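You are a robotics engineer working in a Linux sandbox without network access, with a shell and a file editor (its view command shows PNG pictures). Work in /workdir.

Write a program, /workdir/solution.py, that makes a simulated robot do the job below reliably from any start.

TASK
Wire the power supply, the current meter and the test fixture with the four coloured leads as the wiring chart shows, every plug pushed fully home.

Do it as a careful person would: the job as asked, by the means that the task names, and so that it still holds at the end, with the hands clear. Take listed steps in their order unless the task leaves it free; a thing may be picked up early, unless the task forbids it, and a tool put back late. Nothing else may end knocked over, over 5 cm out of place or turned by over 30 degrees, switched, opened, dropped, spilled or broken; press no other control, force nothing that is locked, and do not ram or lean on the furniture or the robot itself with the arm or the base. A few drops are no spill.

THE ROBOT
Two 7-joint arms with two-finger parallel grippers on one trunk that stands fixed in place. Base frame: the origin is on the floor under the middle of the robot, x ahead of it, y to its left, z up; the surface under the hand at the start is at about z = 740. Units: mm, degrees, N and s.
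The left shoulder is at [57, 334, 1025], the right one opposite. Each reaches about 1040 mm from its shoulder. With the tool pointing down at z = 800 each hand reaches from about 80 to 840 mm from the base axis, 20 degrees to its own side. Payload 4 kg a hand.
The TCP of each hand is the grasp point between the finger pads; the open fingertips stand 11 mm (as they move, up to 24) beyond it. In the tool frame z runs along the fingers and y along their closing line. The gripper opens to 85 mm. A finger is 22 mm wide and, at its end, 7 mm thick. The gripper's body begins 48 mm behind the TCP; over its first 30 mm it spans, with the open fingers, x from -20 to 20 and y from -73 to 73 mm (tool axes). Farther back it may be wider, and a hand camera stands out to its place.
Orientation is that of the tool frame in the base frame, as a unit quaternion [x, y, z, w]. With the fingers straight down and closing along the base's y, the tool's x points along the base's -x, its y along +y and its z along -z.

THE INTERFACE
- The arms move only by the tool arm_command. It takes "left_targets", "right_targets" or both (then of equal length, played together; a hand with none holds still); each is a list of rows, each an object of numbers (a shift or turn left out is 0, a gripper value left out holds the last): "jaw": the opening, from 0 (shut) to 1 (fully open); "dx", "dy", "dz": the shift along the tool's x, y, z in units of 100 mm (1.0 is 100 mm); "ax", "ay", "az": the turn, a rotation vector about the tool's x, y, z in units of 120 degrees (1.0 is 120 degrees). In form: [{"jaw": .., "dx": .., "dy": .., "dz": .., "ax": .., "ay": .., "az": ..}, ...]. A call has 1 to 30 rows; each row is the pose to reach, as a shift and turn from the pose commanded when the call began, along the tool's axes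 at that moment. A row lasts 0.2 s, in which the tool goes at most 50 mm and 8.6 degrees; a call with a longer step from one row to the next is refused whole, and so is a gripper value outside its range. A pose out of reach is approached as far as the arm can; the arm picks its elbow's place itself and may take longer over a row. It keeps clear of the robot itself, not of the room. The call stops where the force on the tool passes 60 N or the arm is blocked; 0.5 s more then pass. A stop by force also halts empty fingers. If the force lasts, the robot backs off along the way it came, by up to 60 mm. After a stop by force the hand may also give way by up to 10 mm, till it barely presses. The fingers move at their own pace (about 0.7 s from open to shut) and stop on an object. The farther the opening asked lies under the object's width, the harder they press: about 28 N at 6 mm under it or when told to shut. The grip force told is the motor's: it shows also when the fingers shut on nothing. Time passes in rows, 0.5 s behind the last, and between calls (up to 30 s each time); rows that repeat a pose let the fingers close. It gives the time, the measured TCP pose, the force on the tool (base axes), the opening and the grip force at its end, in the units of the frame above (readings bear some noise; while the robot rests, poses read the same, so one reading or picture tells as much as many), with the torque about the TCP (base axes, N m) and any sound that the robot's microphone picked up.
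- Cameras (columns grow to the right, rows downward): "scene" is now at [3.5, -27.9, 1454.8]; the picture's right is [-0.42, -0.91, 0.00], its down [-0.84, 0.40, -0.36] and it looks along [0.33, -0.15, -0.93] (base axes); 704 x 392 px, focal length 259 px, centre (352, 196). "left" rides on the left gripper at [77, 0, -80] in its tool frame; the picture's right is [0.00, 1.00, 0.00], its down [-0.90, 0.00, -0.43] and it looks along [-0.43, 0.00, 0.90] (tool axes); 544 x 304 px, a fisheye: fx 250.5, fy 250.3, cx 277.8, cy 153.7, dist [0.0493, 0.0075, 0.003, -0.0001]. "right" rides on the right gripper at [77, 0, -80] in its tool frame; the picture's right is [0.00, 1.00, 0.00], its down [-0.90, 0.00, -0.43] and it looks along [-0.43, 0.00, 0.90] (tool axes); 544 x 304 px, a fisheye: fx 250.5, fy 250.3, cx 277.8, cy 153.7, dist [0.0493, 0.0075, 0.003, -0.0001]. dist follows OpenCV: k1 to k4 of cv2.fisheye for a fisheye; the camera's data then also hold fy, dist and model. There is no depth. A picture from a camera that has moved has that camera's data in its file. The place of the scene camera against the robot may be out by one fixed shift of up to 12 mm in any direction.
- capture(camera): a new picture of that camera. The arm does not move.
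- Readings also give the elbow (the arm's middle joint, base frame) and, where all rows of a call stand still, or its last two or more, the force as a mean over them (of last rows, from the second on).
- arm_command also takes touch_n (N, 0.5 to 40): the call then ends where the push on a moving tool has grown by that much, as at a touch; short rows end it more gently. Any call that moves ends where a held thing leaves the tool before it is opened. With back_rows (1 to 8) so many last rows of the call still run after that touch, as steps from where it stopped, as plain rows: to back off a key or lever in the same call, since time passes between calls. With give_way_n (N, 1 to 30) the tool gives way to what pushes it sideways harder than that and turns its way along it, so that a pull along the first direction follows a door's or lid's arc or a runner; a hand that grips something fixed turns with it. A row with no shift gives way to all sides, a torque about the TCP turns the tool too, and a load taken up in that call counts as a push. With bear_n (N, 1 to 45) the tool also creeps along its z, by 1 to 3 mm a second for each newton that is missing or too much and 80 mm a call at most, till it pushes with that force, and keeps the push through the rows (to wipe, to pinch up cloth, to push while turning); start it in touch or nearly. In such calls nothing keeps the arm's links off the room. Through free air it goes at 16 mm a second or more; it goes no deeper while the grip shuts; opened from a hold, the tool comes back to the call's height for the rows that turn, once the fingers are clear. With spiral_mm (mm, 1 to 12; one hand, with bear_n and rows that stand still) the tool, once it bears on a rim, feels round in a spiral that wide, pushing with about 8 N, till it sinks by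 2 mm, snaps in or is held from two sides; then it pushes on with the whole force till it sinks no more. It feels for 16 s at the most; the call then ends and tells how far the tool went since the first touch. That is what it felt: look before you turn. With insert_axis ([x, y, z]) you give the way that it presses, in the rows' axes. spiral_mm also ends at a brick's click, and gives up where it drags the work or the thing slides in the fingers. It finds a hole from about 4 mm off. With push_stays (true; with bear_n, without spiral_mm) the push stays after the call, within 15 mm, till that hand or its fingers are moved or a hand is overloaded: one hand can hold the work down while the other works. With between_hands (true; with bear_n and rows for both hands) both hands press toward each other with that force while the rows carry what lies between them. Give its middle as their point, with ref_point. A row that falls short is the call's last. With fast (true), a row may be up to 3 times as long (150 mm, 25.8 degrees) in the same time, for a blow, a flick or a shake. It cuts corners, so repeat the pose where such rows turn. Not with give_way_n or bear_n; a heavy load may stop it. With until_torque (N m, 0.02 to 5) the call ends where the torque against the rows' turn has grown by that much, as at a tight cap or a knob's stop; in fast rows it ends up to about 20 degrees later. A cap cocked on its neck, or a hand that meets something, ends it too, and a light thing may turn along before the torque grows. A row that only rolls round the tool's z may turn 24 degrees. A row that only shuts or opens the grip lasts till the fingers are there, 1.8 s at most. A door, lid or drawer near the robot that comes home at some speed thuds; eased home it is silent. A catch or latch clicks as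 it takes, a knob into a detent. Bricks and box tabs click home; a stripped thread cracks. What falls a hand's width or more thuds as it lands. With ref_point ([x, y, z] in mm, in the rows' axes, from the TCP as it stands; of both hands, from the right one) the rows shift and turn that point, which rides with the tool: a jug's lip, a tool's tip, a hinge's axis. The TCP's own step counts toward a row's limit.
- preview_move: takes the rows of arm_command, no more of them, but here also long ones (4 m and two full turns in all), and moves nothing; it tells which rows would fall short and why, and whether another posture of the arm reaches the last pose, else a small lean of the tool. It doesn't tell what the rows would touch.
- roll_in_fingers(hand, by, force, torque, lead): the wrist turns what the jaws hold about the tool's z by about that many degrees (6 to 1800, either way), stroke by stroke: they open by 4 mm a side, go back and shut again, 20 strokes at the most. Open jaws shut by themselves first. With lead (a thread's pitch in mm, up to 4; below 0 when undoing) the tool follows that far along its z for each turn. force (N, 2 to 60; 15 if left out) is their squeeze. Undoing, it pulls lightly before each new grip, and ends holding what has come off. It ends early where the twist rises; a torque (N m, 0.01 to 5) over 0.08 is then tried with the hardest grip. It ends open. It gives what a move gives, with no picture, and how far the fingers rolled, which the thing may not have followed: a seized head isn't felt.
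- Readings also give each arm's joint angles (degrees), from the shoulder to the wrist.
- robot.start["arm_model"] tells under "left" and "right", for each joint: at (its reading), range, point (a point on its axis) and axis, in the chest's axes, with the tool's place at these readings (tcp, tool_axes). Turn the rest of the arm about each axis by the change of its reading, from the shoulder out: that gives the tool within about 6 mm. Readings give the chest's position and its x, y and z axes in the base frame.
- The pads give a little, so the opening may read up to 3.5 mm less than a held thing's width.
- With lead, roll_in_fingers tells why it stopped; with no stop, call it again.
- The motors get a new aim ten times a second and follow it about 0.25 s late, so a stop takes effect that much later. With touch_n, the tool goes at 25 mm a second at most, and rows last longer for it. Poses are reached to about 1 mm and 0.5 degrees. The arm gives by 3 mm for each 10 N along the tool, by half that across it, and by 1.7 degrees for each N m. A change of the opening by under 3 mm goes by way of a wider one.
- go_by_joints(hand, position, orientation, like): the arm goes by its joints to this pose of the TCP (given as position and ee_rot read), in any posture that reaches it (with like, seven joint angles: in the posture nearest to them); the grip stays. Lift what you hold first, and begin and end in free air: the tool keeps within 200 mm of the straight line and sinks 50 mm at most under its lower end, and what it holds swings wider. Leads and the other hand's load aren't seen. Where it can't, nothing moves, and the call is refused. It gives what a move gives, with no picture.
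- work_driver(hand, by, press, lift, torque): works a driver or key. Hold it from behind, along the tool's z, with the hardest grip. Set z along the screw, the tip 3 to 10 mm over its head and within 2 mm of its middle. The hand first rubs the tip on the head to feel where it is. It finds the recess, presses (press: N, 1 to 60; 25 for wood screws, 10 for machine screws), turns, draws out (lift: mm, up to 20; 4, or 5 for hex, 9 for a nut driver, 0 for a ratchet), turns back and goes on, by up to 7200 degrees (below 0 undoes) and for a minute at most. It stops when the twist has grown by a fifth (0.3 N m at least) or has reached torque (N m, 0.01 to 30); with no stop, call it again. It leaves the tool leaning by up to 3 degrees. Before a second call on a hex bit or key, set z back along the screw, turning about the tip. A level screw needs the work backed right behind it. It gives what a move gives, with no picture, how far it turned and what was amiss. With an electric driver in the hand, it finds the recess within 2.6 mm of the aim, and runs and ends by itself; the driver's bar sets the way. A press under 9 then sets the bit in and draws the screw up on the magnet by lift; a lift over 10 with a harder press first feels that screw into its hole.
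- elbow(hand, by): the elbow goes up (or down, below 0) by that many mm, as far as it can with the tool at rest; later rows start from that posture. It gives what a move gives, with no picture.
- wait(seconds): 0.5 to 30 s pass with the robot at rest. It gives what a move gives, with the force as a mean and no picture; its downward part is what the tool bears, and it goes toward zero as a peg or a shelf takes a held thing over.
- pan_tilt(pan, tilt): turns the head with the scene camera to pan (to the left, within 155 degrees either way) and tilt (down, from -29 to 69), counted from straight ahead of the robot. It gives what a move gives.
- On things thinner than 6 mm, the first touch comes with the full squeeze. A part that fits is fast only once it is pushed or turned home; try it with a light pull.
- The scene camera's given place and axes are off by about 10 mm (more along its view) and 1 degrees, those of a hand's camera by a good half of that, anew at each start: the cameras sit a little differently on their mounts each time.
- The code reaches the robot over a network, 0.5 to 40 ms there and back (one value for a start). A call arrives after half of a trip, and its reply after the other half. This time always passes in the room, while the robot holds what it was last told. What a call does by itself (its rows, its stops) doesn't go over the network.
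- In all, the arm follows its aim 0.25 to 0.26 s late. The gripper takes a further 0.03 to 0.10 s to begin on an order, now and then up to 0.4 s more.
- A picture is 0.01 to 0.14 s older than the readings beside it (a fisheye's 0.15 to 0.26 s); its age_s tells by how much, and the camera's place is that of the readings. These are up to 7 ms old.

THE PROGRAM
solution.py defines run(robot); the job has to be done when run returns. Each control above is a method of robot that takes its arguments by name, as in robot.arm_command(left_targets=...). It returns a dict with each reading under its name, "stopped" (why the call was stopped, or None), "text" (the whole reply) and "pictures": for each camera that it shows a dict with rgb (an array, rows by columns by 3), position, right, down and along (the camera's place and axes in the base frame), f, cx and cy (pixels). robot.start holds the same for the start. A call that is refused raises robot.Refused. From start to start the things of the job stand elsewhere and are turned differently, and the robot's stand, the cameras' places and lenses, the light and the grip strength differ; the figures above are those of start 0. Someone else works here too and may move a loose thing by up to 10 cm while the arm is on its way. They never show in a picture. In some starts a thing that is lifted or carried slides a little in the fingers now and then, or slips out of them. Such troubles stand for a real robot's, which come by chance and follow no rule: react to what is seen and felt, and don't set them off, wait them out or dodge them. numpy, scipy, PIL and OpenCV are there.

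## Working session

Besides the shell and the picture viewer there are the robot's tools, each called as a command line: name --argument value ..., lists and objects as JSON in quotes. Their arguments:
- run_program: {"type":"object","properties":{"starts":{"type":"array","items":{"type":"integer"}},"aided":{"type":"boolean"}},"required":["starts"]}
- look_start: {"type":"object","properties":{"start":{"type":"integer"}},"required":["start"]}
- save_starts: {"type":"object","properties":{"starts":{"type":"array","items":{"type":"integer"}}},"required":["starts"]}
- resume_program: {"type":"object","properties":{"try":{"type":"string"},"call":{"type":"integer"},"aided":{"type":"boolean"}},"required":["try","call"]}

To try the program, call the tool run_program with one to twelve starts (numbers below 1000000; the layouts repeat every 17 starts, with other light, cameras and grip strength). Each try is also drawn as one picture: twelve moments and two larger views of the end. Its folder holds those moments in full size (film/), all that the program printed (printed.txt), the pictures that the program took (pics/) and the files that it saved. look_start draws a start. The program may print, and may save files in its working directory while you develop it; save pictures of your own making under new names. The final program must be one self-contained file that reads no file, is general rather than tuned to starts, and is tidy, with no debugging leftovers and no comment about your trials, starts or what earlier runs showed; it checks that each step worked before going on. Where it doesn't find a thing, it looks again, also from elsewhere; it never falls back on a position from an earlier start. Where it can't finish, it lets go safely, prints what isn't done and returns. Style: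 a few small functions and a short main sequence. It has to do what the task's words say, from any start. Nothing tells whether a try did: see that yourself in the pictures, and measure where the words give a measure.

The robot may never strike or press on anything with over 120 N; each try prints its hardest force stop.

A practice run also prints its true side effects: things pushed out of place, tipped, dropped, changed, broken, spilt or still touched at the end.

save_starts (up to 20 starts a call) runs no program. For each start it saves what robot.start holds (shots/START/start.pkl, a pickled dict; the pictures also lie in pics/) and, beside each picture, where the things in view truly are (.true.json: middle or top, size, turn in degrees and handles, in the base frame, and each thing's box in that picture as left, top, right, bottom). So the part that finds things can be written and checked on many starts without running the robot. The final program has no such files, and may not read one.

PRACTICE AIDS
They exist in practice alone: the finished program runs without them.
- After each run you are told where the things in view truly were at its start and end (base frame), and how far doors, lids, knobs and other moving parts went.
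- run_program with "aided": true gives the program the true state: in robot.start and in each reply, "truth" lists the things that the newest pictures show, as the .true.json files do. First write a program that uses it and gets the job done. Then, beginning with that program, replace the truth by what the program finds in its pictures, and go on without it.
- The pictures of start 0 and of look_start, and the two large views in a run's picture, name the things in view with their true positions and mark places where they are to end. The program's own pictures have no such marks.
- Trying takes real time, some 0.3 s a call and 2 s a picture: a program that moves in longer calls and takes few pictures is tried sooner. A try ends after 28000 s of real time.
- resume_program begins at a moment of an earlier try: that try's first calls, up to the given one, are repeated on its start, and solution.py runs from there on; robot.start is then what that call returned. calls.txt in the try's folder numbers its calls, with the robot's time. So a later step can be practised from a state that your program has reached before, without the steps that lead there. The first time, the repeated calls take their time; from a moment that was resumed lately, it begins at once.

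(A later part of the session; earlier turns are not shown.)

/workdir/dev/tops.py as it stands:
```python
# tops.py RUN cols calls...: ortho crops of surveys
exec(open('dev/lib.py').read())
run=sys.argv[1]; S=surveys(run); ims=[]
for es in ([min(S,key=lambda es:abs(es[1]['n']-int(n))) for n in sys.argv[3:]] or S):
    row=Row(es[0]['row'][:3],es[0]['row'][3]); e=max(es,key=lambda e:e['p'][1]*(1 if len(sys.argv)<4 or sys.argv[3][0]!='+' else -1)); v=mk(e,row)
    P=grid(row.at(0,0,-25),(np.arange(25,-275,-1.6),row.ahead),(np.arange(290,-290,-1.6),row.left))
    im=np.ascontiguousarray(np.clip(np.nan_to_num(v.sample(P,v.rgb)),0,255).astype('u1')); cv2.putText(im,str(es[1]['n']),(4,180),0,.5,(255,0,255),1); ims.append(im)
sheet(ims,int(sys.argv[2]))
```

run_program --starts '[55,56,57,58,59,60,61,62,63,64,68,69]'

```text
start 55: the program ran to its end; ended at 478 s after 246 calls; force stops 0; side effects: none; picture: runs/017_start55/film.png
truly, at the start (base frame, mm): blue lead middle [336.0, 140.0, 742.0]; blue plug middle [465.0, 134.0, 746.0], turned -110.0 degrees; blue plug middle [438.0, 61.0, 746.0], turned -110.0 degrees; red lead middle [385.0, -2.0, 742.0]; red plug middle [501.0, 62.0, 746.0], turned -84.0 degrees; red plug middle [509.0, -15.0, 746.0], turned -84.0 degrees; black lead middle [323.0, -207.0, 742.0]; black plug middle [413.0, -116.0, 746.0], turned -65.0 degrees; black plug middle [451.0, -184.0, 746.0], turned -63.0 degrees; yellow lead middle [316.0, -253.0, 744.0]; yellow plug middle [445.0, -255.0, 746.0], turned -100.0 degrees; yellow plug middle [425.0, -311.0, 746.0], turned -102.0 degrees; flash module middle [454.0, 240.0, 767.0], turned -90.0 degrees; large heat sink middle [555.0, 235.0, 755.0], turned -90.0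 degrees; thumb nut middle [394.0, 210.0, 764.0], turned -90.0 degrees; thumb nut middle [348.0, 210.0, 764.0], turned -90.0 degrees
truly, at the end (base frame, mm): blue lead middle [449.0, -68.0, 767.0]; blue plug middle [547.0, -183.0, 776.0], turned -90.0 degrees; blue plug middle [547.0, 43.0, 776.0], turned -90.0 degrees; red lead middle [443.0, 11.0, 759.0]; red plug middle [547.0, -53.0, 776.0], turned -90.0 degrees; red plug middle [547.0, 77.0, 776.0], turned -90.0 degrees; black lead middle [439.0, -104.0, 759.0]; black plug middle [547.0, 9.0, 776.0], turned -90.0 degrees; black plug middle [547.0, -217.0, 776.0], turned -90.0 degrees; yellow lead middle [430.0, -168.0, 758.0]; yellow plug middle [547.0, -87.0, 776.0], turned -90.0 degrees; yellow plug middle [547.0, -251.0, 776.0], turned -90.0 degrees; brown mailer left inner wall middle [414.0, -482.0, 741.0], turned to 0.0 degrees (shut 90.0, open 0.0); brown mailer left wall top middle [414.0, -514.0, 741.0], turned to 0.0 degrees (shut 90.0, open 0.0); brown mailer left outer wall middle [414.0, -547.0, 741.0], turned to -0.0 degrees (shut 90.0, open 0.0); mainboard middle [485.0, 415.0, 762.0], turned -90.0 degrees
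truly, parts that move: brown mailer left inner wall turns from 90 (shut) to 0 (open) degrees: 0 at the start, 0 to 0 on the way, 0 at the end; brown mailer left wall top turns from 90 (shut) to 0 (open) degrees: 0 at the start, 0 to 0 on the way, 0 at the end; brown mailer left outer wall turns from 90 (shut) to 0 (open) degrees: -0 at the start, -0 to -0 on the way, -0 at the end; brown mailer left front ear turns from 90 (shut) to 0 (open) degrees: -0 at the start, -0 to -0 on the way, -0 at the end
All four leads are plugged in as the chart shows.

start 56: the program ran to its end; ended at 455 s after 243 calls; force stops 0; side effects: none; picture: runs/017_start56/film.png
truly, at the start (base frame, mm): blue lead middle [318.0, 178.0, 742.0]; blue plug middle [440.0, 221.0, 746.0], turned -88.0 degrees; blue plug middle [442.0, 143.0, 746.0], turned -89.0 degrees; red lead middle [265.0, 53.0, 742.0]; red plug middle [387.0, 95.0, 746.0], turned -88.0 degrees; red plug middle [389.0, 17.0, 746.0], turned -88.0 degrees; black lead middle [344.0, -37.0, 742.0]; black plug middle [464.0, 19.0, 746.0], turned -89.0 degrees; black plug middle [466.0, -59.0, 746.0], turned -89.0 degrees; yellow lead middle [289.0, -178.0, 742.0]; yellow plug middle [417.0, -167.0, 746.0], turned -103.0 degrees; yellow plug middle [400.0, -243.0, 746.0], turned -103.0 degrees; large heat sink middle [505.0, 335.0, 755.0], turned -90.0 degrees; flash module middle [404.0, 340.0, 767.0], turned -90.0 degrees; thumb nut middle [344.0, 310.0, 764.0], turned -90.0 degrees; clock cell middle [358.0, 366.0, 758.0], turned -90.0 degrees
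truly, at the end (base frame, mm): blue lead middle [404.0, 31.0, 766.0]; blue plug middle [497.0, -83.0, 776.0], turned -90.0 degrees; blue plug middle [497.0, 143.0, 776.0], turned -90.0 degrees; red lead middle [378.0, 113.0, 757.0]; red plug middle [497.0, 177.0, 776.0], turned -90.0 degrees; red plug middle [497.0, 47.0, 776.0], turned -90.0 degrees; black lead middle [412.0, -1.0, 763.0]; black plug middle [497.0, -117.0, 776.0], turned -90.0 degrees; black plug middle [497.0, 109.0, 776.0], turned -90.0 degrees; yellow lead middle [380.0, -68.0, 758.0]; yellow plug middle [497.0, 13.0, 776.0], turned -90.0 degrees; yellow plug middle [497.0, -151.0, 776.0], turned -90.0 degrees; mainboard middle [435.0, 515.0, 762.0], turned -90.0 degrees; brown mailer left back ear middle [446.0, -456.0, 741.0], turned to 0.0 degrees (shut 90.0, open 0.0); brown mailer left outer wall middle [364.0, -447.0, 741.0], turned to -0.0 degrees (shut 90.0, open 0.0); flash module middle [404.0, 340.0, 767.0], turned -90.0 degrees
truly, parts that move: brown mailer left inner wall turns from 90 (shut) to 0 (open) degrees: 0 at the start, 0 to 0 on the way, 0 at the end; brown mailer left back ear turns from 90 (shut) to 0 (open) degrees: 0 at the start, 0 to 0 on the way, 0 at the end; brown mailer left outer wall turns from 90 (shut) to 0 (open) degrees: -0 at the start, -0 to -0 on the way, -0 at the end; brown mailer left wall top turns from 90 (shut) to 0 (open) degrees: 0 at the start, 0 to 0 on the way, 0 at the end; brown mailer back wall turns from 90 (shut) to 0 (open) degrees: -0 at the start, -0 to -0 on the way, -0 at the end; brown mailer left front ear turns from 90 (shut) to 0 (open) degrees: -0 at the start, -0 to -0 on the way, -0 at the end
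All four leads are plugged in as the chart shows.

start 57: the program ran to its end; ended at 471 s after 258 calls; force stops 0; side effects: none; picture: runs/017_start57/film.png
truly, at the start (base frame, mm): blue lead middle [365.0, 216.0, 742.0]; blue plug middle [494.0, 215.0, 746.0], turned -108.0 degrees; blue plug middle [470.0, 141.0, 746.0], turned -108.0 degrees; red lead middle [350.0, 42.0, 742.0]; red plug middle [468.0, 95.0, 746.0], turned -84.0 degrees; red plug middle [476.0, 17.0, 746.0], turned -84.0 degrees; black lead middle [368.0, -52.0, 742.0]; black plug middle [490.0, -13.0, 746.0], turned -90.0 degrees; black plug middle [490.0, -91.0, 746.0], turned -90.0 degrees; yellow lead middle [392.0, -207.0, 742.0]; yellow plug middle [511.0, -159.0, 746.0], turned -86.0 degrees; yellow plug middle [517.0, -236.0, 746.0], turned -86.0 degrees; flash module middle [454.0, 340.0, 767.0], turned -90.0 degrees; thumb nut middle [394.0, 310.0, 764.0], turned -90.0 degrees; thumb nut middle [348.0, 310.0, 764.0], turned -90.0 degrees; remote middle [550.0, -287.0, 748.0], turned -4.0 degrees
truly, at the end (base frame, mm): blue lead middle [448.0, 36.0, 765.0]; blue plug middle [547.0, -83.0, 776.0], turned -90.0 degrees; blue plug middle [547.0, 143.0, 776.0], turned -90.0 degrees; red lead middle [441.0, 74.0, 760.0]; red plug middle [547.0, 177.0, 776.0], turned -90.0 degrees; red plug middle [547.0, 47.0, 776.0], turned -90.0 degrees; black lead middle [439.0, -4.0, 759.0]; black plug middle [547.0, 109.0, 776.0], turned -90.0 degrees; black plug middle [547.0, -117.0, 776.0], turned -90.0 degrees; yellow lead middle [450.0, -71.0, 761.0]; yellow plug middle [547.0, -151.0, 776.0], turned -90.0 degrees; yellow plug middle [547.0, 13.0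, 776.0], turned -90.0 degrees; brown mailer left outer wall middle [414.0, -447.0, 741.0], turned to -0.0 degrees (shut 90.0, open 0.0); mainboard middle [485.0, 515.0, 762.0], turned -90.0 degrees; brown mailer left wall top middle [414.0, -414.0, 741.0], turned to 0.0 degrees (shut 90.0, open 0.0); clock cell middle [408.0, 366.0, 758.0], turned -90.0 degrees
truly, parts that move: brown mailer left outer wall turns from 90 (shut) to 0 (open) degrees: -0 at the start, -0 to -0 on the way, -0 at the end; brown mailer left wall top turns from 90 (shut) to 0 (open) degrees: 0 at the start, 0 to 0 on the way, 0 at the end; brown mailer left back ear turns from 90 (shut) to 0 (open) degrees: 0 at the start, 0 to 0 on the way, 0 at the end; brown mailer left inner wall turns from 90 (shut) to 0 (open) degrees: 0 at the start, 0 to 0 on the way, 0 at the end
All four leads are plugged in as the chart shows.

start 58: the program ran to its end; ended at 699 s after 327 calls; force stops 0; side effects: none; picture: runs/017_start58/film.png
truly, at the start (base frame, mm): blue lead middle [363.0, 235.0, 742.0]; blue plug middle [492.0, 239.0, 746.0], turned -109.0 degrees; blue plug middle [467.0, 165.0, 746.0], turned -109.0 degrees; red lead middle [353.0, 109.0, 742.0]; red plug middle [482.0, 118.0, 746.0], turned -104.0 degrees; red plug middle [464.0, 42.0, 746.0], turned -104.0 degrees; black lead middle [314.0, -94.0, 743.0]; black plug middle [410.0, -7.0, 746.0], turned -65.0 degrees; black plug middle [442.0, -78.0, 746.0], turned -65.0 degrees; yellow lead middle [367.0, -132.0, 743.0]; yellow plug middle [494.0, -151.0, 746.0], turned -116.0 degrees; yellow plug middle [460.0, -221.0, 746.0], turned -116.0 degrees; flash module middle [454.0, 340.0,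 767.0], turned -90.0 degrees; thumb nut middle [394.0, 310.0, 764.0], turned -90.0 degrees; thumb nut middle [348.0, 310.0, 764.0], turned -90.0 degrees; clock cell middle [408.0, 366.0, 758.0], turned -90.0 degrees
truly, at the end (base frame, mm): blue lead middle [451.0, 35.0, 769.0]; blue plug middle [547.0, -83.0, 776.0], turned -91.0 degrees; blue plug middle [547.0, 143.0, 776.0], turned -90.0 degrees; red lead middle [428.0, 110.0, 756.0]; red plug middle [547.0, 177.0, 776.0], turned -90.0 degrees; red plug middle [547.0, 47.0, 776.0], turned -90.0 degrees; black lead middle [444.0, -18.0, 758.0]; black plug middle [547.0, 109.0, 776.0], turned -90.0 degrees; black plug middle [547.0, -117.0, 776.0], turned -90.0 degrees; yellow lead middle [453.0, -62.0, 764.0]; yellow plug middle [548.0, -151.0, 776.0], turned -90.0 degrees; yellow plug middle [547.0, 13.0, 776.0], turned -90.0 degrees; brown mailer left outer wall middle [414.0, -447.0, 741.0], turned to -0.0 degrees (shut 90.0, open 0.0); mainboard middle [485.0, 515.0, 762.0], turned -90.0 degrees; clock cell middle [408.0, 366.0, 758.0], turned -90.0 degrees; brown mailer left wall top middle [414.0, -414.0, 741.0], turned to 0.0 degrees (shut 90.0, open 0.0)
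truly, parts that move: brown mailer left inner wall turns from 90 (shut) to 0 (open) degrees: 0 at the start, 0 to 0 on the way, 0 at the end; brown mailer left outer wall turns from 90 (shut) to 0 (open) degrees: -0 at the start, -0 to -0 on the way, -0 at the end; brown mailer left wall top turns from 90 (shut) to 0 (open) degrees: 0 at the start, 0 to 0 on the way, 0 at the end; brown mailer left back ear turns from 90 (shut) to 0 (open) degrees: 0 at the start, 0 to 0 on the way, 0 at the end
All four leads are plugged in as the chart shows.

start 59: the program ran to its end; ended at 501 s after 272 calls; force stops 0; side effects: none; picture: runs/017_start59/film.png
truly, at the start (base frame, mm): blue lead middle [343.0, 136.0, 744.0]; blue plug middle [466.0, 172.0, 746.0], turned -89.0 degrees; blue plug middle [466.0, 94.0, 746.0], turned -92.0 degrees; red lead middle [340.0, 63.0, 742.0]; red plug middle [465.0, 30.0, 746.0], turned -122.0 degrees; red plug middle [423.0, -36.0, 746.0], turned -122.0 degrees; black lead middle [383.0, -87.0, 743.0]; black plug middle [508.0, -56.0, 746.0], turned -94.0 degrees; black plug middle [503.0, -134.0, 746.0], turned -94.0 degrees; yellow lead middle [390.0, -119.0, 742.0]; yellow plug middle [524.0, -89.0, 746.0], turned -89.0 degrees; yellow plug middle [501.0, -166.0, 746.0], turned -95.0 degrees; flash module middle [454.0, 290.0, 767.0], turned -90.0 degrees; thumb nut middle [394.0, 260.0, 764.0], turned -90.0 degrees; large heat sink middle [555.0, 285.0, 755.0], turned -90.0 degrees; clock cell middle [408.0, 316.0, 758.0], turned -90.0 degrees
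truly, at the end (base frame, mm): blue lead middle [444.0, -13.0, 765.0]; blue plug middle [548.0, -133.0, 776.0], turned -90.0 degrees; blue plug middle [547.0, 93.0, 776.0], turned -90.0 degrees; red lead middle [440.0, 26.0, 760.0]; red plug middle [547.0, 127.0, 776.0], turned -90.0 degrees; red plug middle [547.0, -3.0, 776.0], turned -90.0 degrees; black lead middle [439.0, -53.0, 758.0]; black plug middle [547.0, 59.0, 776.0], turned -90.0 degrees; black plug middle [547.0, -167.0, 776.0], turned -90.0 degrees; yellow lead middle [452.0, -117.0, 762.0]; yellow plug middle [547.0, -201.0, 776.0], turned -90.0 degrees; yellow plug middle [547.0, -37.0, 776.0], turned -90.0 degrees; brown mailer left wall top middle [414.0, -464.0, 741.0], turned to 0.0 degrees (shut 90.0, open 0.0); brown mailer left outer wall middle [414.0, -497.0, 741.0], turned to -0.0 degrees (shut 90.0, open 0.0); mainboard middle [485.0, 465.0, 762.0], turned -90.0 degrees; brown mailer left inner wall middle [414.0, -432.0, 741.0], turned to 0.0 degrees (shut 90.0, open 0.0)
truly, parts that move: brown mailer left inner wall turns from 90 (shut) to 0 (open) degrees: 0 at the start, 0 to 0 on the way, 0 at the end; brown mailer left wall top turns from 90 (shut) to 0 (open) degrees: 0 at the start, 0 to 0 on the way, 0 at the end; brown mailer left outer wall turns from 90 (shut) to 0 (open) degrees: -0 at the start, -0 to -0 on the way, -0 at the end; brown mailer left back ear turns from 90 (shut) to 0 (open) degrees: 0 at the start, 0 to 0 on the way, 0 at the end
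All four leads are plugged in as the chart shows.

start 60: the program ran to its end; ended at 523 s after 244 calls; force stops 0; side effects: none; picture: runs/017_start60/film.png
truly, at the start (base frame, mm): blue lead middle [281.0, 145.0, 742.0]; blue plug middle [380.0, 226.0, 746.0], turned -66.0 degrees; blue plug middle [412.0, 155.0, 746.0], turned -70.0 degrees; red lead middle [255.0, 121.0, 745.0]; red plug middle [377.0, 175.0, 746.0], turned -83.0 degrees; red plug middle [376.0, 102.0, 746.0], turned -75.0 degrees; black lead middle [323.0, 50.0, 742.0]; black plug middle [454.0, 45.0, 746.0], turned -105.0 degrees; black plug middle [424.0, -27.0, 746.0], turned -111.0 degrees; yellow lead middle [256.0, -151.0, 742.0]; yellow plug middle [340.0, -52.0, 746.0], turned -58.0 degrees; yellow plug middle [381.0, -118.0, 746.0], turned -58.0 degrees; remote middle [500.0, -287.0, 748.0], turned -4.0 degrees; flash module middle [404.0, 340.0, 767.0], turned -90.0 degrees; thumb nut middle [344.0, 310.0, 764.0], turned -90.0 degrees; large heat sink middle [505.0, 335.0, 755.0], turned -90.0 degrees
truly, at the end (base frame, mm): blue lead middle [403.0, 29.0, 768.0]; blue plug middle [498.0, -83.0, 776.0], turned -90.0 degrees; blue plug middle [497.0, 143.0, 776.0], turned -90.0 degrees; red lead middle [378.0, 112.0, 758.0]; red plug middle [497.0, 177.0, 776.0], turned -90.0 degrees; red plug middle [497.0, 47.0, 776.0], turned -90.0 degrees; black lead middle [429.0, 0.0, 794.0]; black plug middle [497.0, -117.0, 776.0], turned -90.0 degrees; black plug middle [497.0, 109.0, 776.0], turned 91.0 degrees; yellow lead middle [381.0, -70.0, 758.0]; yellow plug middle [497.0, 13.0, 776.0], turned -90.0 degrees; yellow plug middle [498.0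, -151.0, 776.0], turned -90.0 degrees; mainboard middle [435.0, 515.0, 762.0], turned -90.0 degrees; brown mailer left back ear middle [446.0, -456.0, 741.0], turned to 0.0 degrees (shut 90.0, open 0.0); brown mailer left outer wall middle [364.0, -447.0, 741.0], turned to -0.0 degrees (shut 90.0, open 0.0); flash module middle [404.0, 340.0, 767.0], turned -90.0 degrees
truly, parts that move: brown mailer left back ear turns from 90 (shut) to 0 (open) degrees: 0 at the start, 0 to 0 on the way, 0 at the end; brown mailer left outer wall turns from 90 (shut) to 0 (open) degrees: -0 at the start, -0 to -0 on the way, -0 at the end; brown mailer left wall top turns from 90 (shut) to 0 (open) degrees: 0 at the start, 0 to 0 on the way, 0 at the end; brown mailer back wall turns from 90 (shut) to 0 (open) degrees: -0 at the start, -0 to -0 on the way, -0 at the end; brown mailer left inner wall turns from 90 (shut) to 0 (open) degrees: 0 at the start, 0 to 0 on the way, 0 at the end
All four leads are plugged in as the chart shows.

start 61: the program ran to its end; ended at 536 s after 254 calls; force stops 0; side effects: none; picture: runs/017_start61/film.png
truly, at the start (base frame, mm): blue lead middle [391.0, 108.0, 742.0]; blue plug middle [519.0, 121.0, 746.0], turned -102.0 degrees; blue plug middle [503.0, 45.0, 746.0], turned -102.0 degrees; red lead middle [428.0, 66.0, 743.0]; red plug middle [556.0, 84.0, 746.0], turned -100.0 degrees; red plug middle [542.0, 7.0, 746.0], turned -100.0 degrees; black lead middle [347.0, -122.0, 742.0]; black plug middle [453.0, -50.0, 746.0], turned -73.0 degrees; black plug middle [476.0, -124.0, 746.0], turned -73.0 degrees; yellow lead middle [438.0, -254.0, 742.0]; yellow plug middle [560.0, -213.0, 746.0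], turned -89.0 degrees; yellow plug middle [562.0, -291.0, 746.0], turned -89.0 degrees; thumb nut middle [444.0, 210.0, 764.0], turned -90.0 degrees; thumb nut middle [398.0, 210.0, 764.0], turned -90.0 degrees; flash module middle [504.0, 240.0, 767.0], turned -90.0 degrees; processor middle [406.0, 264.0, 761.0], turned -90.0 degrees
truly, at the end (base frame, mm): blue lead middle [500.0, -66.0, 768.0]; blue plug middle [597.0, -183.0, 776.0], turned -90.0 degrees; blue plug middle [597.0, 43.0, 776.0], turned -90.0 degrees; red lead middle [494.0, 9.0, 758.0]; red plug middle [597.0, -53.0, 776.0], turned -90.0 degrees; red plug middle [597.0, 77.0, 776.0], turned -90.0 degrees; black lead middle [494.0, -98.0, 765.0]; black plug middle [598.0, -217.0, 776.0], turned -90.0 degrees; black plug middle [597.0, 9.0, 776.0], turned -79.0 degrees; yellow lead middle [500.0, -172.0, 763.0]; yellow plug middle [598.0, -251.0, 776.0], turned -90.0 degrees; yellow plug middle [597.0, -87.0, 776.0], turned -90.0 degrees; brown mailer left inner wall middle [464.0, -482.0, 741.0], turned to 0.0 degrees (shut 90.0, open 0.0); brown mailer left wall top middle [464.0, -514.0, 741.0], turned to 0.0 degrees (shut 90.0, open 0.0); brown mailer left outer wall middle [464.0, -547.0, 741.0], turned to -0.0 degrees (shut 90.0, open 0.0); brown mailer left front ear middle [383.0, -556.0, 741.0], turned to -0.0 degrees (shut 90.0, open 0.0)
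truly, parts that move: brown mailer left inner wall turns from 90 (shut) to 0 (open) degrees: 0 at the start, 0 to 0 on the way, 0 at the end; brown mailer left wall top turns from 90 (shut) to 0 (open) degrees: 0 at the start, 0 to 0 on the way, 0 at the end; brown mailer left outer wall turns from 90 (shut) to 0 (open) degrees: -0 at the start, -0 to -0 on the way, -0 at the end; brown mailer left front ear turns from 90 (shut) to 0 (open) degrees: -0 at the start, -0 to -0 on the way, -0 at the end
All four leads are plugged in as the chart shows.

start 62: the program ran to its end; ended at 464 s after 237 calls; force stops 0; side effects: none; picture: runs/017_start62/film.png
truly, at the start (base frame, mm): blue lead middle [287.0, 235.0, 742.0]; blue plug middle [415.0, 254.0, 746.0], turned -99.0 degrees; blue plug middle [402.0, 177.0, 746.0], turned -99.0 degrees; red lead middle [329.0, 46.0, 742.0]; red plug middle [443.0, 108.0, 746.0], turned -78.0 degrees; red plug middle [457.0, 32.0, 746.0], turned -79.0 degrees; black lead middle [248.0, 65.0, 744.0]; black plug middle [377.0, 59.0, 746.0], turned -111.0 degrees; black plug middle [351.0, -12.0, 746.0], turned -110.0 degrees; yellow lead middle [331.0, -207.0, 742.0]; yellow plug middle [436.0, -132.0, 746.0], turned -72.0 degrees; yellow plug middle [460.0, -206.0, 746.0], turned -72.0 degrees; thumb nut middle [344.0, 310.0, 764.0], turned -90.0 degrees; flash module middle [404.0, 340.0, 767.0], turned -90.0 degrees; thumb nut middle [298.0, 310.0, 764.0], turned -90.0 degrees; remote middle [500.0, -287.0, 748.0], turned -4.0 degrees
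truly, at the end (base frame, mm): blue lead middle [395.0, 35.0, 765.0]; blue plug middle [497.0, -83.0, 776.0], turned -90.0 degrees; blue plug middle [497.0, 143.0, 776.0], turned -90.0 degrees; red lead middle [391.0, 75.0, 761.0]; red plug middle [497.0, 177.0, 776.0], turned -90.0 degrees; red plug middle [497.0, 47.0, 776.0], turned -90.0 degrees; black lead middle [414.0, -2.0, 762.0]; black plug middle [497.0, -117.0, 776.0], turned -90.0 degrees; black plug middle [497.0, 109.0, 776.0], turned -90.0 degrees; yellow lead middle [400.0, -73.0, 760.0]; yellow plug middle [497.0, -151.0, 776.0], turned -90.0 degrees; yellow plug middle [497.0, 13.0, 776.0], turned -90.0 degrees; mainboard middle [435.0, 515.0, 762.0], turned -90.0 degrees; brown mailer left back ear middle [446.0, -456.0, 741.0], turned to 0.0 degrees (shut 90.0, open 0.0); brown mailer left outer wall middle [364.0, -447.0, 741.0], turned to -0.0 degrees (shut 90.0, open 0.0); flash module middle [404.0, 340.0, 767.0], turned -90.0 degrees
truly, parts that move: brown mailer left inner wall turns from 90 (shut) to 0 (open) degrees: 0 at the start, 0 to 0 on the way, 0 at the end; brown mailer left back ear turns from 90 (shut) to 0 (open) degrees: 0 at the start, 0 to 0 on the way, 0 at the end; brown mailer left outer wall turns from 90 (shut) to 0 (open) degrees: -0 at the start, -0 to -0 on the way, -0 at the end; brown mailer left wall top turns from 90 (shut) to 0 (open) degrees: 0 at the start, 0 to 0 on the way, 0 at the end; brown mailer back wall turns from 90 (shut) to 0 (open) degrees: -0 at the start, -0 to -0 on the way, -0 at the end
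All four leads are plugged in as the chart shows.

start 63: the program ran to its end; ended at 485 s after 254 calls; force stops 0; side effects: none; picture: runs/017_start63/film.png
truly, at the start (base frame, mm): blue lead middle [330.0, 210.0, 742.0]; blue plug middle [459.0, 216.0, 746.0], turned -105.0 degrees; blue plug middle [439.0, 141.0, 746.0], turned -105.0 degrees; red lead middle [335.0, 65.0, 742.0]; red plug middle [459.0, 101.0, 746.0], turned -91.0 degrees; red plug middle [457.0, 23.0, 746.0], turned -91.0 degrees; black lead middle [246.0, -91.0, 742.0]; black plug middle [349.0, -12.0, 746.0], turned -70.0 degrees; black plug middle [375.0, -86.0, 746.0], turned -70.0 degrees; yellow lead middle [252.0, -198.0, 742.0]; yellow plug middle [372.0, -151.0, 746.0], turned -86.0 degrees; yellow plug middle [377.0, -229.0, 746.0], turned -86.0 degrees; large heat sink middle [505.0, 335.0, 755.0], turned -90.0 degrees; flash module middle [404.0, 340.0, 767.0], turned -90.0 degrees; thumb nut middle [344.0, 310.0, 764.0], turned -90.0 degrees; clock cell middle [358.0, 366.0, 758.0], turned -90.0 degrees
truly, at the end (base frame, mm): blue lead middle [393.0, 37.0, 764.0]; blue plug middle [497.0, -83.0, 776.0], turned -90.0 degrees; blue plug middle [497.0, 143.0, 776.0], turned -90.0 degrees; red lead middle [390.0, 76.0, 760.0]; red plug middle [497.0, 177.0, 776.0], turned -90.0 degrees; red plug middle [497.0, 47.0, 776.0], turned -90.0 degrees; black lead middle [389.0, -6.0, 759.0]; black plug middle [497.0, 109.0, 776.0], turned -89.0 degrees; black plug middle [497.0, -117.0, 776.0], turned -90.0 degrees; yellow lead middle [380.0, -68.0, 758.0]; yellow plug middle [497.0, 13.0, 776.0], turned -90.0 degrees; yellow plug middle [497.0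, -151.0, 776.0], turned -90.0 degrees; mainboard middle [435.0, 515.0, 762.0], turned -90.0 degrees; brown mailer left back ear middle [446.0, -457.0, 741.0], turned to 0.0 degrees (shut 90.0, open 0.0); brown mailer left outer wall middle [364.0, -447.0, 741.0], turned to -0.0 degrees (shut 90.0, open 0.0); flash module middle [404.0, 340.0, 767.0], turned -90.0 degrees
truly, parts that move: brown mailer left back ear turns from 90 (shut) to 0 (open) degrees: 0 at the start, 0 to 0 on the way, 0 at the end; brown mailer left outer wall turns from 90 (shut) to 0 (open) degrees: -0 at the start, -0 to -0 on the way, -0 at the end; brown mailer left wall top turns from 90 (shut) to 0 (open) degrees: 0 at the start, 0 to 0 on the way, 0 at the end; brown mailer back wall turns from 90 (shut) to 0 (open) degrees: -0 at the start, -0 to -0 on the way, -0 at the end; brown mailer left inner wall turns from 90 (shut) to 0 (open) degrees: 0 at the start, 0 to 0 on the way, 0 at the end; brown mailer left front ear turns from 90 (shut) to 0 (open) degrees: -0 at the start, -0 to -0 on the way, -0 at the end
All four leads are plugged in as the chart shows.

start 64: the program ran to its end; ended at 449 s after 246 calls; force stops 0; side effects: none; picture: runs/017_start64/film.png
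truly, at the start (base frame, mm): blue lead middle [335.0, 158.0, 743.0]; blue plug middle [426.0, 260.0, 746.0], turned -53.0 degrees; blue plug middle [452.0, 186.0, 746.0], turned -57.0 degrees; red lead middle [321.0, 83.0, 744.0]; red plug middle [458.0, 103.0, 746.0], turned -96.0 degrees; red plug middle [429.0, 37.0, 746.0], turned -90.0 degrees; black lead middle [306.0, -97.0, 746.0]; black plug middle [400.0, -12.0, 746.0], turned -65.0 degrees; black plug middle [433.0, -83.0, 746.0], turned -65.0 degrees; yellow lead middle [235.0, -119.0, 742.0]; yellow plug middle [363.0, -135.0, 746.0], turned -115.0 degrees; yellow plug middle [330.0, -206.0, 746.0], turned -115.0 degrees; flash module middle [404.0, 340.0, 767.0], turned -90.0 degrees; large heat sink middle [505.0, 335.0, 755.0], turned -90.0 degrees; thumb nut middle [344.0, 310.0, 764.0], turned -90.0 degrees; clock cell middle [358.0, 366.0, 758.0], turned -90.0 degrees
truly, at the end (base frame, mm): blue lead middle [394.0, 35.0, 764.0]; blue plug middle [497.0, -83.0, 776.0], turned -90.0 degrees; blue plug middle [497.0, 143.0, 776.0], turned -90.0 degrees; red lead middle [391.0, 76.0, 760.0]; red plug middle [497.0, 177.0, 776.0], turned -90.0 degrees; red plug middle [497.0, 47.0, 776.0], turned -90.0 degrees; black lead middle [389.0, -5.0, 761.0]; black plug middle [497.0, 109.0, 776.0], turned -90.0 degrees; black plug middle [497.0, -117.0, 776.0], turned -90.0 degrees; yellow lead middle [381.0, -68.0, 758.0]; yellow plug middle [497.0, 13.0, 776.0], turned -90.0 degrees; yellow plug middle [497.0, -151.0, 776.0], turned -90.0 degrees; mainboard middle [435.0, 515.0, 762.0], turned -90.0 degrees; brown mailer left back ear middle [446.0, -456.0, 741.0], turned to 0.0 degrees (shut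 90.0, open 0.0); brown mailer left outer wall middle [364.0, -447.0, 741.0], turned to -0.0 degrees (shut 90.0, open 0.0); flash module middle [404.0, 340.0, 767.0], turned -90.0 degrees
truly, parts that move: brown mailer left inner wall turns from 90 (shut) to 0 (open) degrees: 0 at the start, 0 to 0 on the way, 0 at the end; brown mailer left back ear turns from 90 (shut) to 0 (open) degrees: 0 at the start, 0 to 0 on the way, 0 at the end; brown mailer left outer wall turns from 90 (shut) to 0 (open) degrees: -0 at the start, -0 to -0 on the way, -0 at the end; brown mailer left wall top turns from 90 (shut) to 0 (open) degrees: 0 at the start, 0 to 0 on the way, 0 at the end; brown mailer back wall turns from 90 (shut) to 0 (open) degrees: -0 at the start, -0 to -0 on the way, -0 at the end
All four leads are plugged in as the chart shows.

start 68: the program ran to its end; ended at 536 s after 268 calls; force stops 0; side effects: none; picture: runs/017_start68/film.png
truly, at the start (base frame, mm): blue lead middle [294.0, 209.0, 742.0]; blue plug middle [423.0, 216.0, 746.0], turned -104.0 degrees; blue plug middle [403.0, 140.0, 746.0], turned -104.0 degrees; red lead middle [324.0, 88.0, 742.0]; red plug middle [453.0, 102.0, 746.0], turned -101.0 degrees; red plug middle [437.0, 26.0, 746.0], turned -101.0 degrees; black lead middle [246.0, 11.0, 742.0]; black plug middle [373.0, -8.0, 746.0], turned -116.0 degrees; black plug middle [339.0, -78.0, 746.0], turned -116.0 degrees; yellow lead middle [327.0, -172.0, 742.0]; yellow plug middle [402.0, -68.0, 746.0], turned -53.0 degrees; yellow plug middle [449.0, -130.0, 746.0], turned -53.0 degrees; flash module middle [404.0, 340.0, 767.0], turned -90.0 degrees; large heat sink middle [505.0, 335.0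, 755.0], turned -90.0 degrees; thumb nut middle [344.0, 310.0, 764.0], turned -90.0 degrees; clock cell middle [358.0, 366.0, 758.0], turned -90.0 degrees
truly, at the end (base frame, mm): blue lead middle [394.0, 37.0, 765.0]; blue plug middle [498.0, -83.0, 776.0], turned -90.0 degrees; blue plug middle [497.0, 143.0, 776.0], turned -90.0 degrees; red lead middle [391.0, 75.0, 760.0]; red plug middle [497.0, 177.0, 776.0], turned -90.0 degrees; red plug middle [497.0, 47.0, 776.0], turned -90.0 degrees; black lead middle [389.0, -4.0, 759.0]; black plug middle [497.0, 109.0, 776.0], turned -90.0 degrees; black plug middle [498.0, -117.0, 776.0], turned -90.0 degrees; yellow lead middle [401.0, -70.0, 760.0]; yellow plug middle [498.0, -151.0, 776.0], turned -90.0 degrees; yellow plug middle [497.0, 13.0, 776.0], turned -90.0 degrees; mainboard middle [435.0, 515.0, 762.0], turned -90.0 degrees; brown mailer left back ear middle [446.0, -456.0, 741.0], turned to 0.0 degrees (shut 90.0, open 0.0); brown mailer left outer wall middle [364.0, -447.0, 741.0], turned to -0.0 degrees (shut 90.0, open 0.0); flash module middle [404.0, 340.0, 767.0], turned -90.0 degrees
truly, parts that move: brown mailer left back ear turns from 90 (shut) to 0 (open) degrees: 0 at the start, 0 to 0 on the way, 0 at the end; brown mailer left outer wall turns from 90 (shut) to 0 (open) degrees: -0 at the start, -0 to -0 on the way, -0 at the end; brown mailer left wall top turns from 90 (shut) to 0 (open) degrees: 0 at the start, 0 to 0 on the way, 0 at the end; brown mailer back wall turns from 90 (shut) to 0 (open) degrees: -0 at the start, -0 to -0 on the way, -0 at the end; brown mailer left inner wall turns from 90 (shut) to 0 (open) degrees: 0 at the start, 0 to 0 on the way, 0 at the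 end
All four leads are plugged in as the chart shows.

start 69: the program ran to its end; ended at 683 s after 322 calls; force stops 0; side effects: none; picture: runs/017_start69/film.png
truly, at the start (base frame, mm): blue lead middle [419.0, 115.0, 744.0]; blue plug middle [522.0, 190.0, 746.0], turned -74.0 degrees; blue plug middle [550.0, 114.0, 746.0], turned -75.0 degrees; red lead middle [400.0, 116.0, 743.0]; red plug middle [526.0, 153.0, 746.0], turned -86.0 degrees; red plug middle [521.0, 73.0, 746.0], turned -94.0 degrees; black lead middle [308.0, 99.0, 740.0]; black plug middle [443.0, 114.0, 746.0], turned -96.0 degrees; black plug middle [415.0, 45.0, 746.0], turned -96.0 degrees; yellow lead middle [416.0, -59.0, 742.0]; yellow plug middle [542.0, -86.0, 746.0], turned -120.0 degrees; yellow plug middle [504.0, -153.0, 746.0], turned -120.0 degrees; thumb nut middle [444.0, 360.0, 764.0], turned -90.0 degrees; thumb nut middle [398.0, 360.0, 764.0], turned -90.0 degrees; flash module middle [504.0, 390.0, 767.0], turned -90.0 degrees; clock cell middle [458.0, 416.0, 758.0], turned -90.0 degrees
truly, at the end (base frame, mm): blue lead middle [499.0, 79.0, 767.0]; blue plug middle [597.0, -33.0, 776.0], turned -90.0 degrees; blue plug middle [597.0, 193.0, 776.0], turned -90.0 degrees; red lead middle [481.0, 171.0, 757.0]; red plug middle [597.0, 227.0, 776.0], turned -90.0 degrees; red plug middle [597.0, 97.0, 776.0], turned -90.0 degrees; black lead middle [494.0, 49.0, 771.0]; black plug middle [597.0, -67.0, 776.0], turned -90.0 degrees; black plug middle [597.0, 159.0, 776.0], turned 90.0 degrees; yellow lead middle [498.0, -17.0, 769.0]; yellow plug middle [597.0, -101.0, 776.0], turned -90.0 degrees; yellow plug middle [597.0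, 63.0, 776.0], turned -90.0 degrees; processor middle [406.0, 414.0, 761.0], turned -90.0 degrees; clock cell middle [458.0, 416.0, 758.0], turned -90.0 degrees; thumb nut middle [398.0, 360.0, 764.0], turned -90.0 degrees; thumb nut middle [444.0, 360.0, 764.0], turned -90.0 degrees
truly, parts that move: brown mailer front wall turns from 90 (shut) to 0 (open) degrees: 0 at the start, 0 to 0 on the way, 0 at the end; brown mailer left front ear turns from 90 (shut) to 0 (open) degrees: -0 at the start, -0 to -0 on the way, -0 at the end; brown mailer left outer wall turns from 90 (shut) to 0 (open) degrees: -0 at the start, -0 to -0 on the way, -0 at the end; brown mailer left inner wall turns from 90 (shut) to 0 (open) degrees: 0 at the start, 0 to 0 on the way, 0 at the end; brown mailer left wall top turns from 90 (shut) to 0 (open) degrees: 0 at the start, 0 to 0 on the way, 0 at the end
All four leads are plugged in as the chart shows.
```

```bash
cd /workdir && python3 dev/brief.py $(ls runs | grep ^017) | grep -E "==|FAIL|!|caught|AGAIN|missing|REFUS|REACH|thud|left the" | cut -c1-260
```

```text
== 017_start55
== 017_start56
== 017_start57
c189 t=328 n6 yellow [ -46 -250 -30] 4 meter COM drag 4 0.05 [-34.  30.   0.] 0.14 w3.3 FAILED cl
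== 017_start58
c31 t=56 n0 yellow [ -68 -161 -30] -26 fixture 12 V h0.99 z6.0/0 w12.4 # 42 arm_command ['stopped in row 4 (left hand): the held thing left the tool; the commanded pose is now the measured one'] caught [-1.   0.   0.1] 0.0 FAILED cl
c77 t=176 n1 red [-81 106 -29] -13 supply 12 V drag 22 0.27 [-50. -81.   0.] 0.77 w2.3 FAILED clred1.3,red0.8,
c96 t=227 n1 red [-127 61 -29] 3 supply 12 V drag 4 0.05 [-37.  26.   0.] 0.17 w3.4 FAILED cl
c213 t=455 n5 yellow [ -65 -165 -31] -30 fixture 12 V h0.99 z6.0/0 BLOCK[-0.3  0.4 -0.6] [-0.1  0.3  0.2] True w12.3 H0.91/0.3/0 e3.9 o0.2,0.2 p15.4S cl missing 6 1 cl
c269 t=573 n7 black [ -72 -170 -32] -60 fixture GND drag 44 1.48 [-86.  41.   0.] 1.28 w1.8 FAILED clbla0.8,
c284 t=601 n7 black [-98 -84 -32] -21 fixture GND drag 34 0.44 [-77.  56.   0.] -0.07 w3.0 FAILED cl
== 017_start59
== 017_start60
== 017_start61
c170 t=351 n5 black [-122 -51 -30] 55 supply GND h0.88 z6.2/1 w12.0 H0.94/1.4/5 e-0.0 o1.7,-2.3 p9.1! o0.3,3.7 p15.0S cl
== 017_start62
== 017_start63
== 017_start64
== 017_start68
== 017_start69
c124 t=253 n3 red [-57 80 -28] -7 meter AMP h0.89 z6.4/-2 BLOCK[ 0.  -0.2 -0.4] [ 0.4  0.5 -0.8] True w15.4 FAILED clred0.3,red0.4,
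c141 t=290 n3 red [-167 77 -31] -167 supply 12 V drag 6 2.27 [  7. -44.   0.] 0.29 w2.7 FAILED clred0.7,
c157 t=342 n3 red [-82 98 -27] -24 supply 12 V drag 6 0.07 [-45.   1.   0.] 0.39 w2.6 FAILED clred0.8,
c174 t=386 n3 red [-58 49 -29] -11 meter AMP h0.99 z6.0/0 w11.9 H0.91/0.5/0 e4.5 o-0.4,0.7 p15.1S REACH195 clred1.3,
c198 t=435 n4 red [-86 120 -30] -3 supply 12 V drag 24 0.29 [-95.  -9.   0.] 0.0 w2.7 FAILED clred1.2,
c213 t=468 n4 black [-134 -57 -31] 32 supply GND h0.94 z6.1/-0 w11.9 H0.95/-0.3/-3 e4.0 o0.0,1.1 p14.2S REACH236 clred1.6,yel0.2,
```

```bash
cd /workdir && python3 dev/brief.py 017_start69 017_start58 | cut -c1-200; python3 dev/tops.py 017_start69 3 97 124 141 157 174 198 213 240 268; grep -E "#.*out of reach" runs/017_start69/out.txt | cut -c1-250
```

```text
== 017_start69
 cl
c31 t=56 n0 ASIDE blue [-92. 125. -29.] [-80. 210. -29.] h0.99 z6.0/0 BLOCK[-0.   0.4 -0.3] [0.1 0.8 0.6] True w12.3 laid [-80. 209.   7.] clred0.2,
c51 t=117 n0 yellow [ -69 -144 -29] -30 fixture 12 V h0.98 z6.0/0 w11.9 H0.92/0.9/1 e4.5 o0.0,0.8 p15.4S clred0.2,
c76 t=161 n1 black [-175 54 -28] -10 fixture GND h0.94 z7.3/-6 w11.9 H0.95/1.1/-1 e4.0 o-0.6,1.0 p15.4S clred0.2,
c100 t=210 n2 blue [-62 47 -28] 20 supply 5 V h0.99 z6.0/0 w12.2 H0.89/0.2/1 e4.2 o-0.1,0.7 p15.2S clred0.3,
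c124 t=253 n3 red [-57 80 -28] -7 meter AMP h0.89 z6.4/-2 BLOCK[ 0.  -0.2 -0.4] [ 0.4  0.5 -0.8] True w15.4 FAILED clred0.3,red0.4,
c141 t=290 n3 red [-167 77 -31] -167 supply 12 V drag 6 2.27 [  7. -44.   0.] 0.29 w2.7 FAILED clred0.7,
c157 t=342 n3 red [-82 98 -27] -24 supply 12 V drag 6 0.07 [-45.   1.   0.] 0.39 w2.6 FAILED clred0.8,
c174 t=386 n3 red [-58 49 -29] -11 meter AMP h0.99 z6.0/0 w11.9 H0.91/0.5/0 e4.5 o-0.4,0.7 p15.1S REACH195 clred1.3,
c198 t=435 n4 red [-86 120 -30] -3 supply 12 V drag 24 0.29 [-95.  -9.   0.] 0.0 w2.7 FAILED clred1.2,
c213 t=468 n4 black [-134 -57 -31] 32 supply GND h0.94 z6.1/-0 w11.9 H0.95/-0.3/-3 e4.0 o0.0,1.1 p14.2S REACH236 clred1.6,yel0.2,
c239 t=515 n5 blue [-103 198 -27] 37 fixture 5 V h0.99 z6.0/0 w12.1 H0.88/1.6/1 e0.7 o0.2,0.8 p15.3S cl
c265 t=573 n6 red [-142 123 -31] 7 supply 12 V h0.98 z6.0/0 w12.1 H0.9/0.6/1 e3.1 o-0.1,0.6 p14.7S cl
c293 t=624 n7 yellow [ -91 -233 -29] -15 meter COM h0.99 z6.0/0 w12.5 H0.92/1.0/1 e3.6 o0.1,0.5 p15.7S cl
c321 t=674 n8 END call 322 t=684
== 017_start58
 cl
c31 t=56 n0 yellow [ -68 -161 -30] -26 fixture 12 V h0.99 z6.0/0 w12.4 # 42 arm_command ['stopped in row 4 (left hand): the held thing left the tool; the commanded pose is now the measured one'] caugh
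c50 t=109 n0 blue [-97 155 -29] -19 supply 5 V h0.99 z6.0/0 w11.8 H0.87/1.0/2 e4.2 o-0.1,0.6 p15.7S clred0.6,
c77 t=176 n1 red [-81 106 -29] -13 supply 12 V drag 22 0.27 [-50. -81.   0.] 0.77 w2.3 FAILED clred1.3,red0.8,
c96 t=227 n1 red [-127 61 -29] 3 supply 12 V drag 4 0.05 [-37.  26.   0.] 0.17 w3.4 FAILED cl
c111 t=263 n1 red [-164 86 -29] 5 supply 12 V h0.99 z6.0/0 w12.1 H0.89/1.9/1 e4.2 o0.7,0.7 p16.2S clblu1.0,
c137 t=308 n2 red [-97 23 -30] -20 meter AMP h0.99 z6.0/0 w12.5 H0.9/1.2/1 e4.1 o0.7,0.2 p16.2S cl
c163 t=350 n3 black [-152 -24 -31] 25 supply GND h0.93 z6.0/0 w11.8 H0.94/1.5/-3 e4.3 o0.8,0.4 p15.6S clbla0.2,
c187 t=395 n4 blue [-132 245 -28] 65 fixture 5 V h0.99 z6.1/0 w11.9 backed 11.9 [ 0.2 -0.2  0.2] H0.88/1.3/0 e3.7 o0.7,0.5 p15.2S clbla0.2,
c213 t=455 n5 yellow [ -65 -165 -31] -30 fixture 12 V h0.99 z6.0/0 BLOCK[-0.3  0.4 -0.6] [-0.1  0.3  0.2] True w12.3 H0.91/0.3/0 e3.9 o0.2,0.2 p15.4S cl missing 6 1 cl
c243 t=514 n6 yellow [-103 -232 -31] -29 meter COM h0.99 z6.0/0 w12.5 H0.91/0.8/0 e4.5 o0.8,0.5 p16.2S clbla1.1,
c269 t=573 n7 black [ -72 -170 -32] -60 fixture GND drag 44 1.48 [-86.  41.   0.] 1.28 w1.8 FAILED clbla0.8,
c284 t=601 n7 black [-98 -84 -32] -21 fixture GND drag 34 0.44 [-77.  56.   0.] -0.07 w3.0 FAILED cl
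c299 t=636 n7 ['supply GND'] black [-229 -54 -32] -71 fixture GND h0.98 z6.1/0 w12.0 H0.93/0.5/-4 e3.9 o0.7,0.5 p15.2S cl
c326 t=690 n8 END call 327 t=699
    # 195 arm_command ['right hand out of reach, approached as far as the arm can: row 3 (row 3: joint 4, 6 at its end (1 is at the shoulder); short by 10']
    # 236 arm_command ['right hand out of reach, approached as far as the arm can: row 3 (row 3: joint 4, 6 at its end (1 is at the shoulder); short by 14']
```

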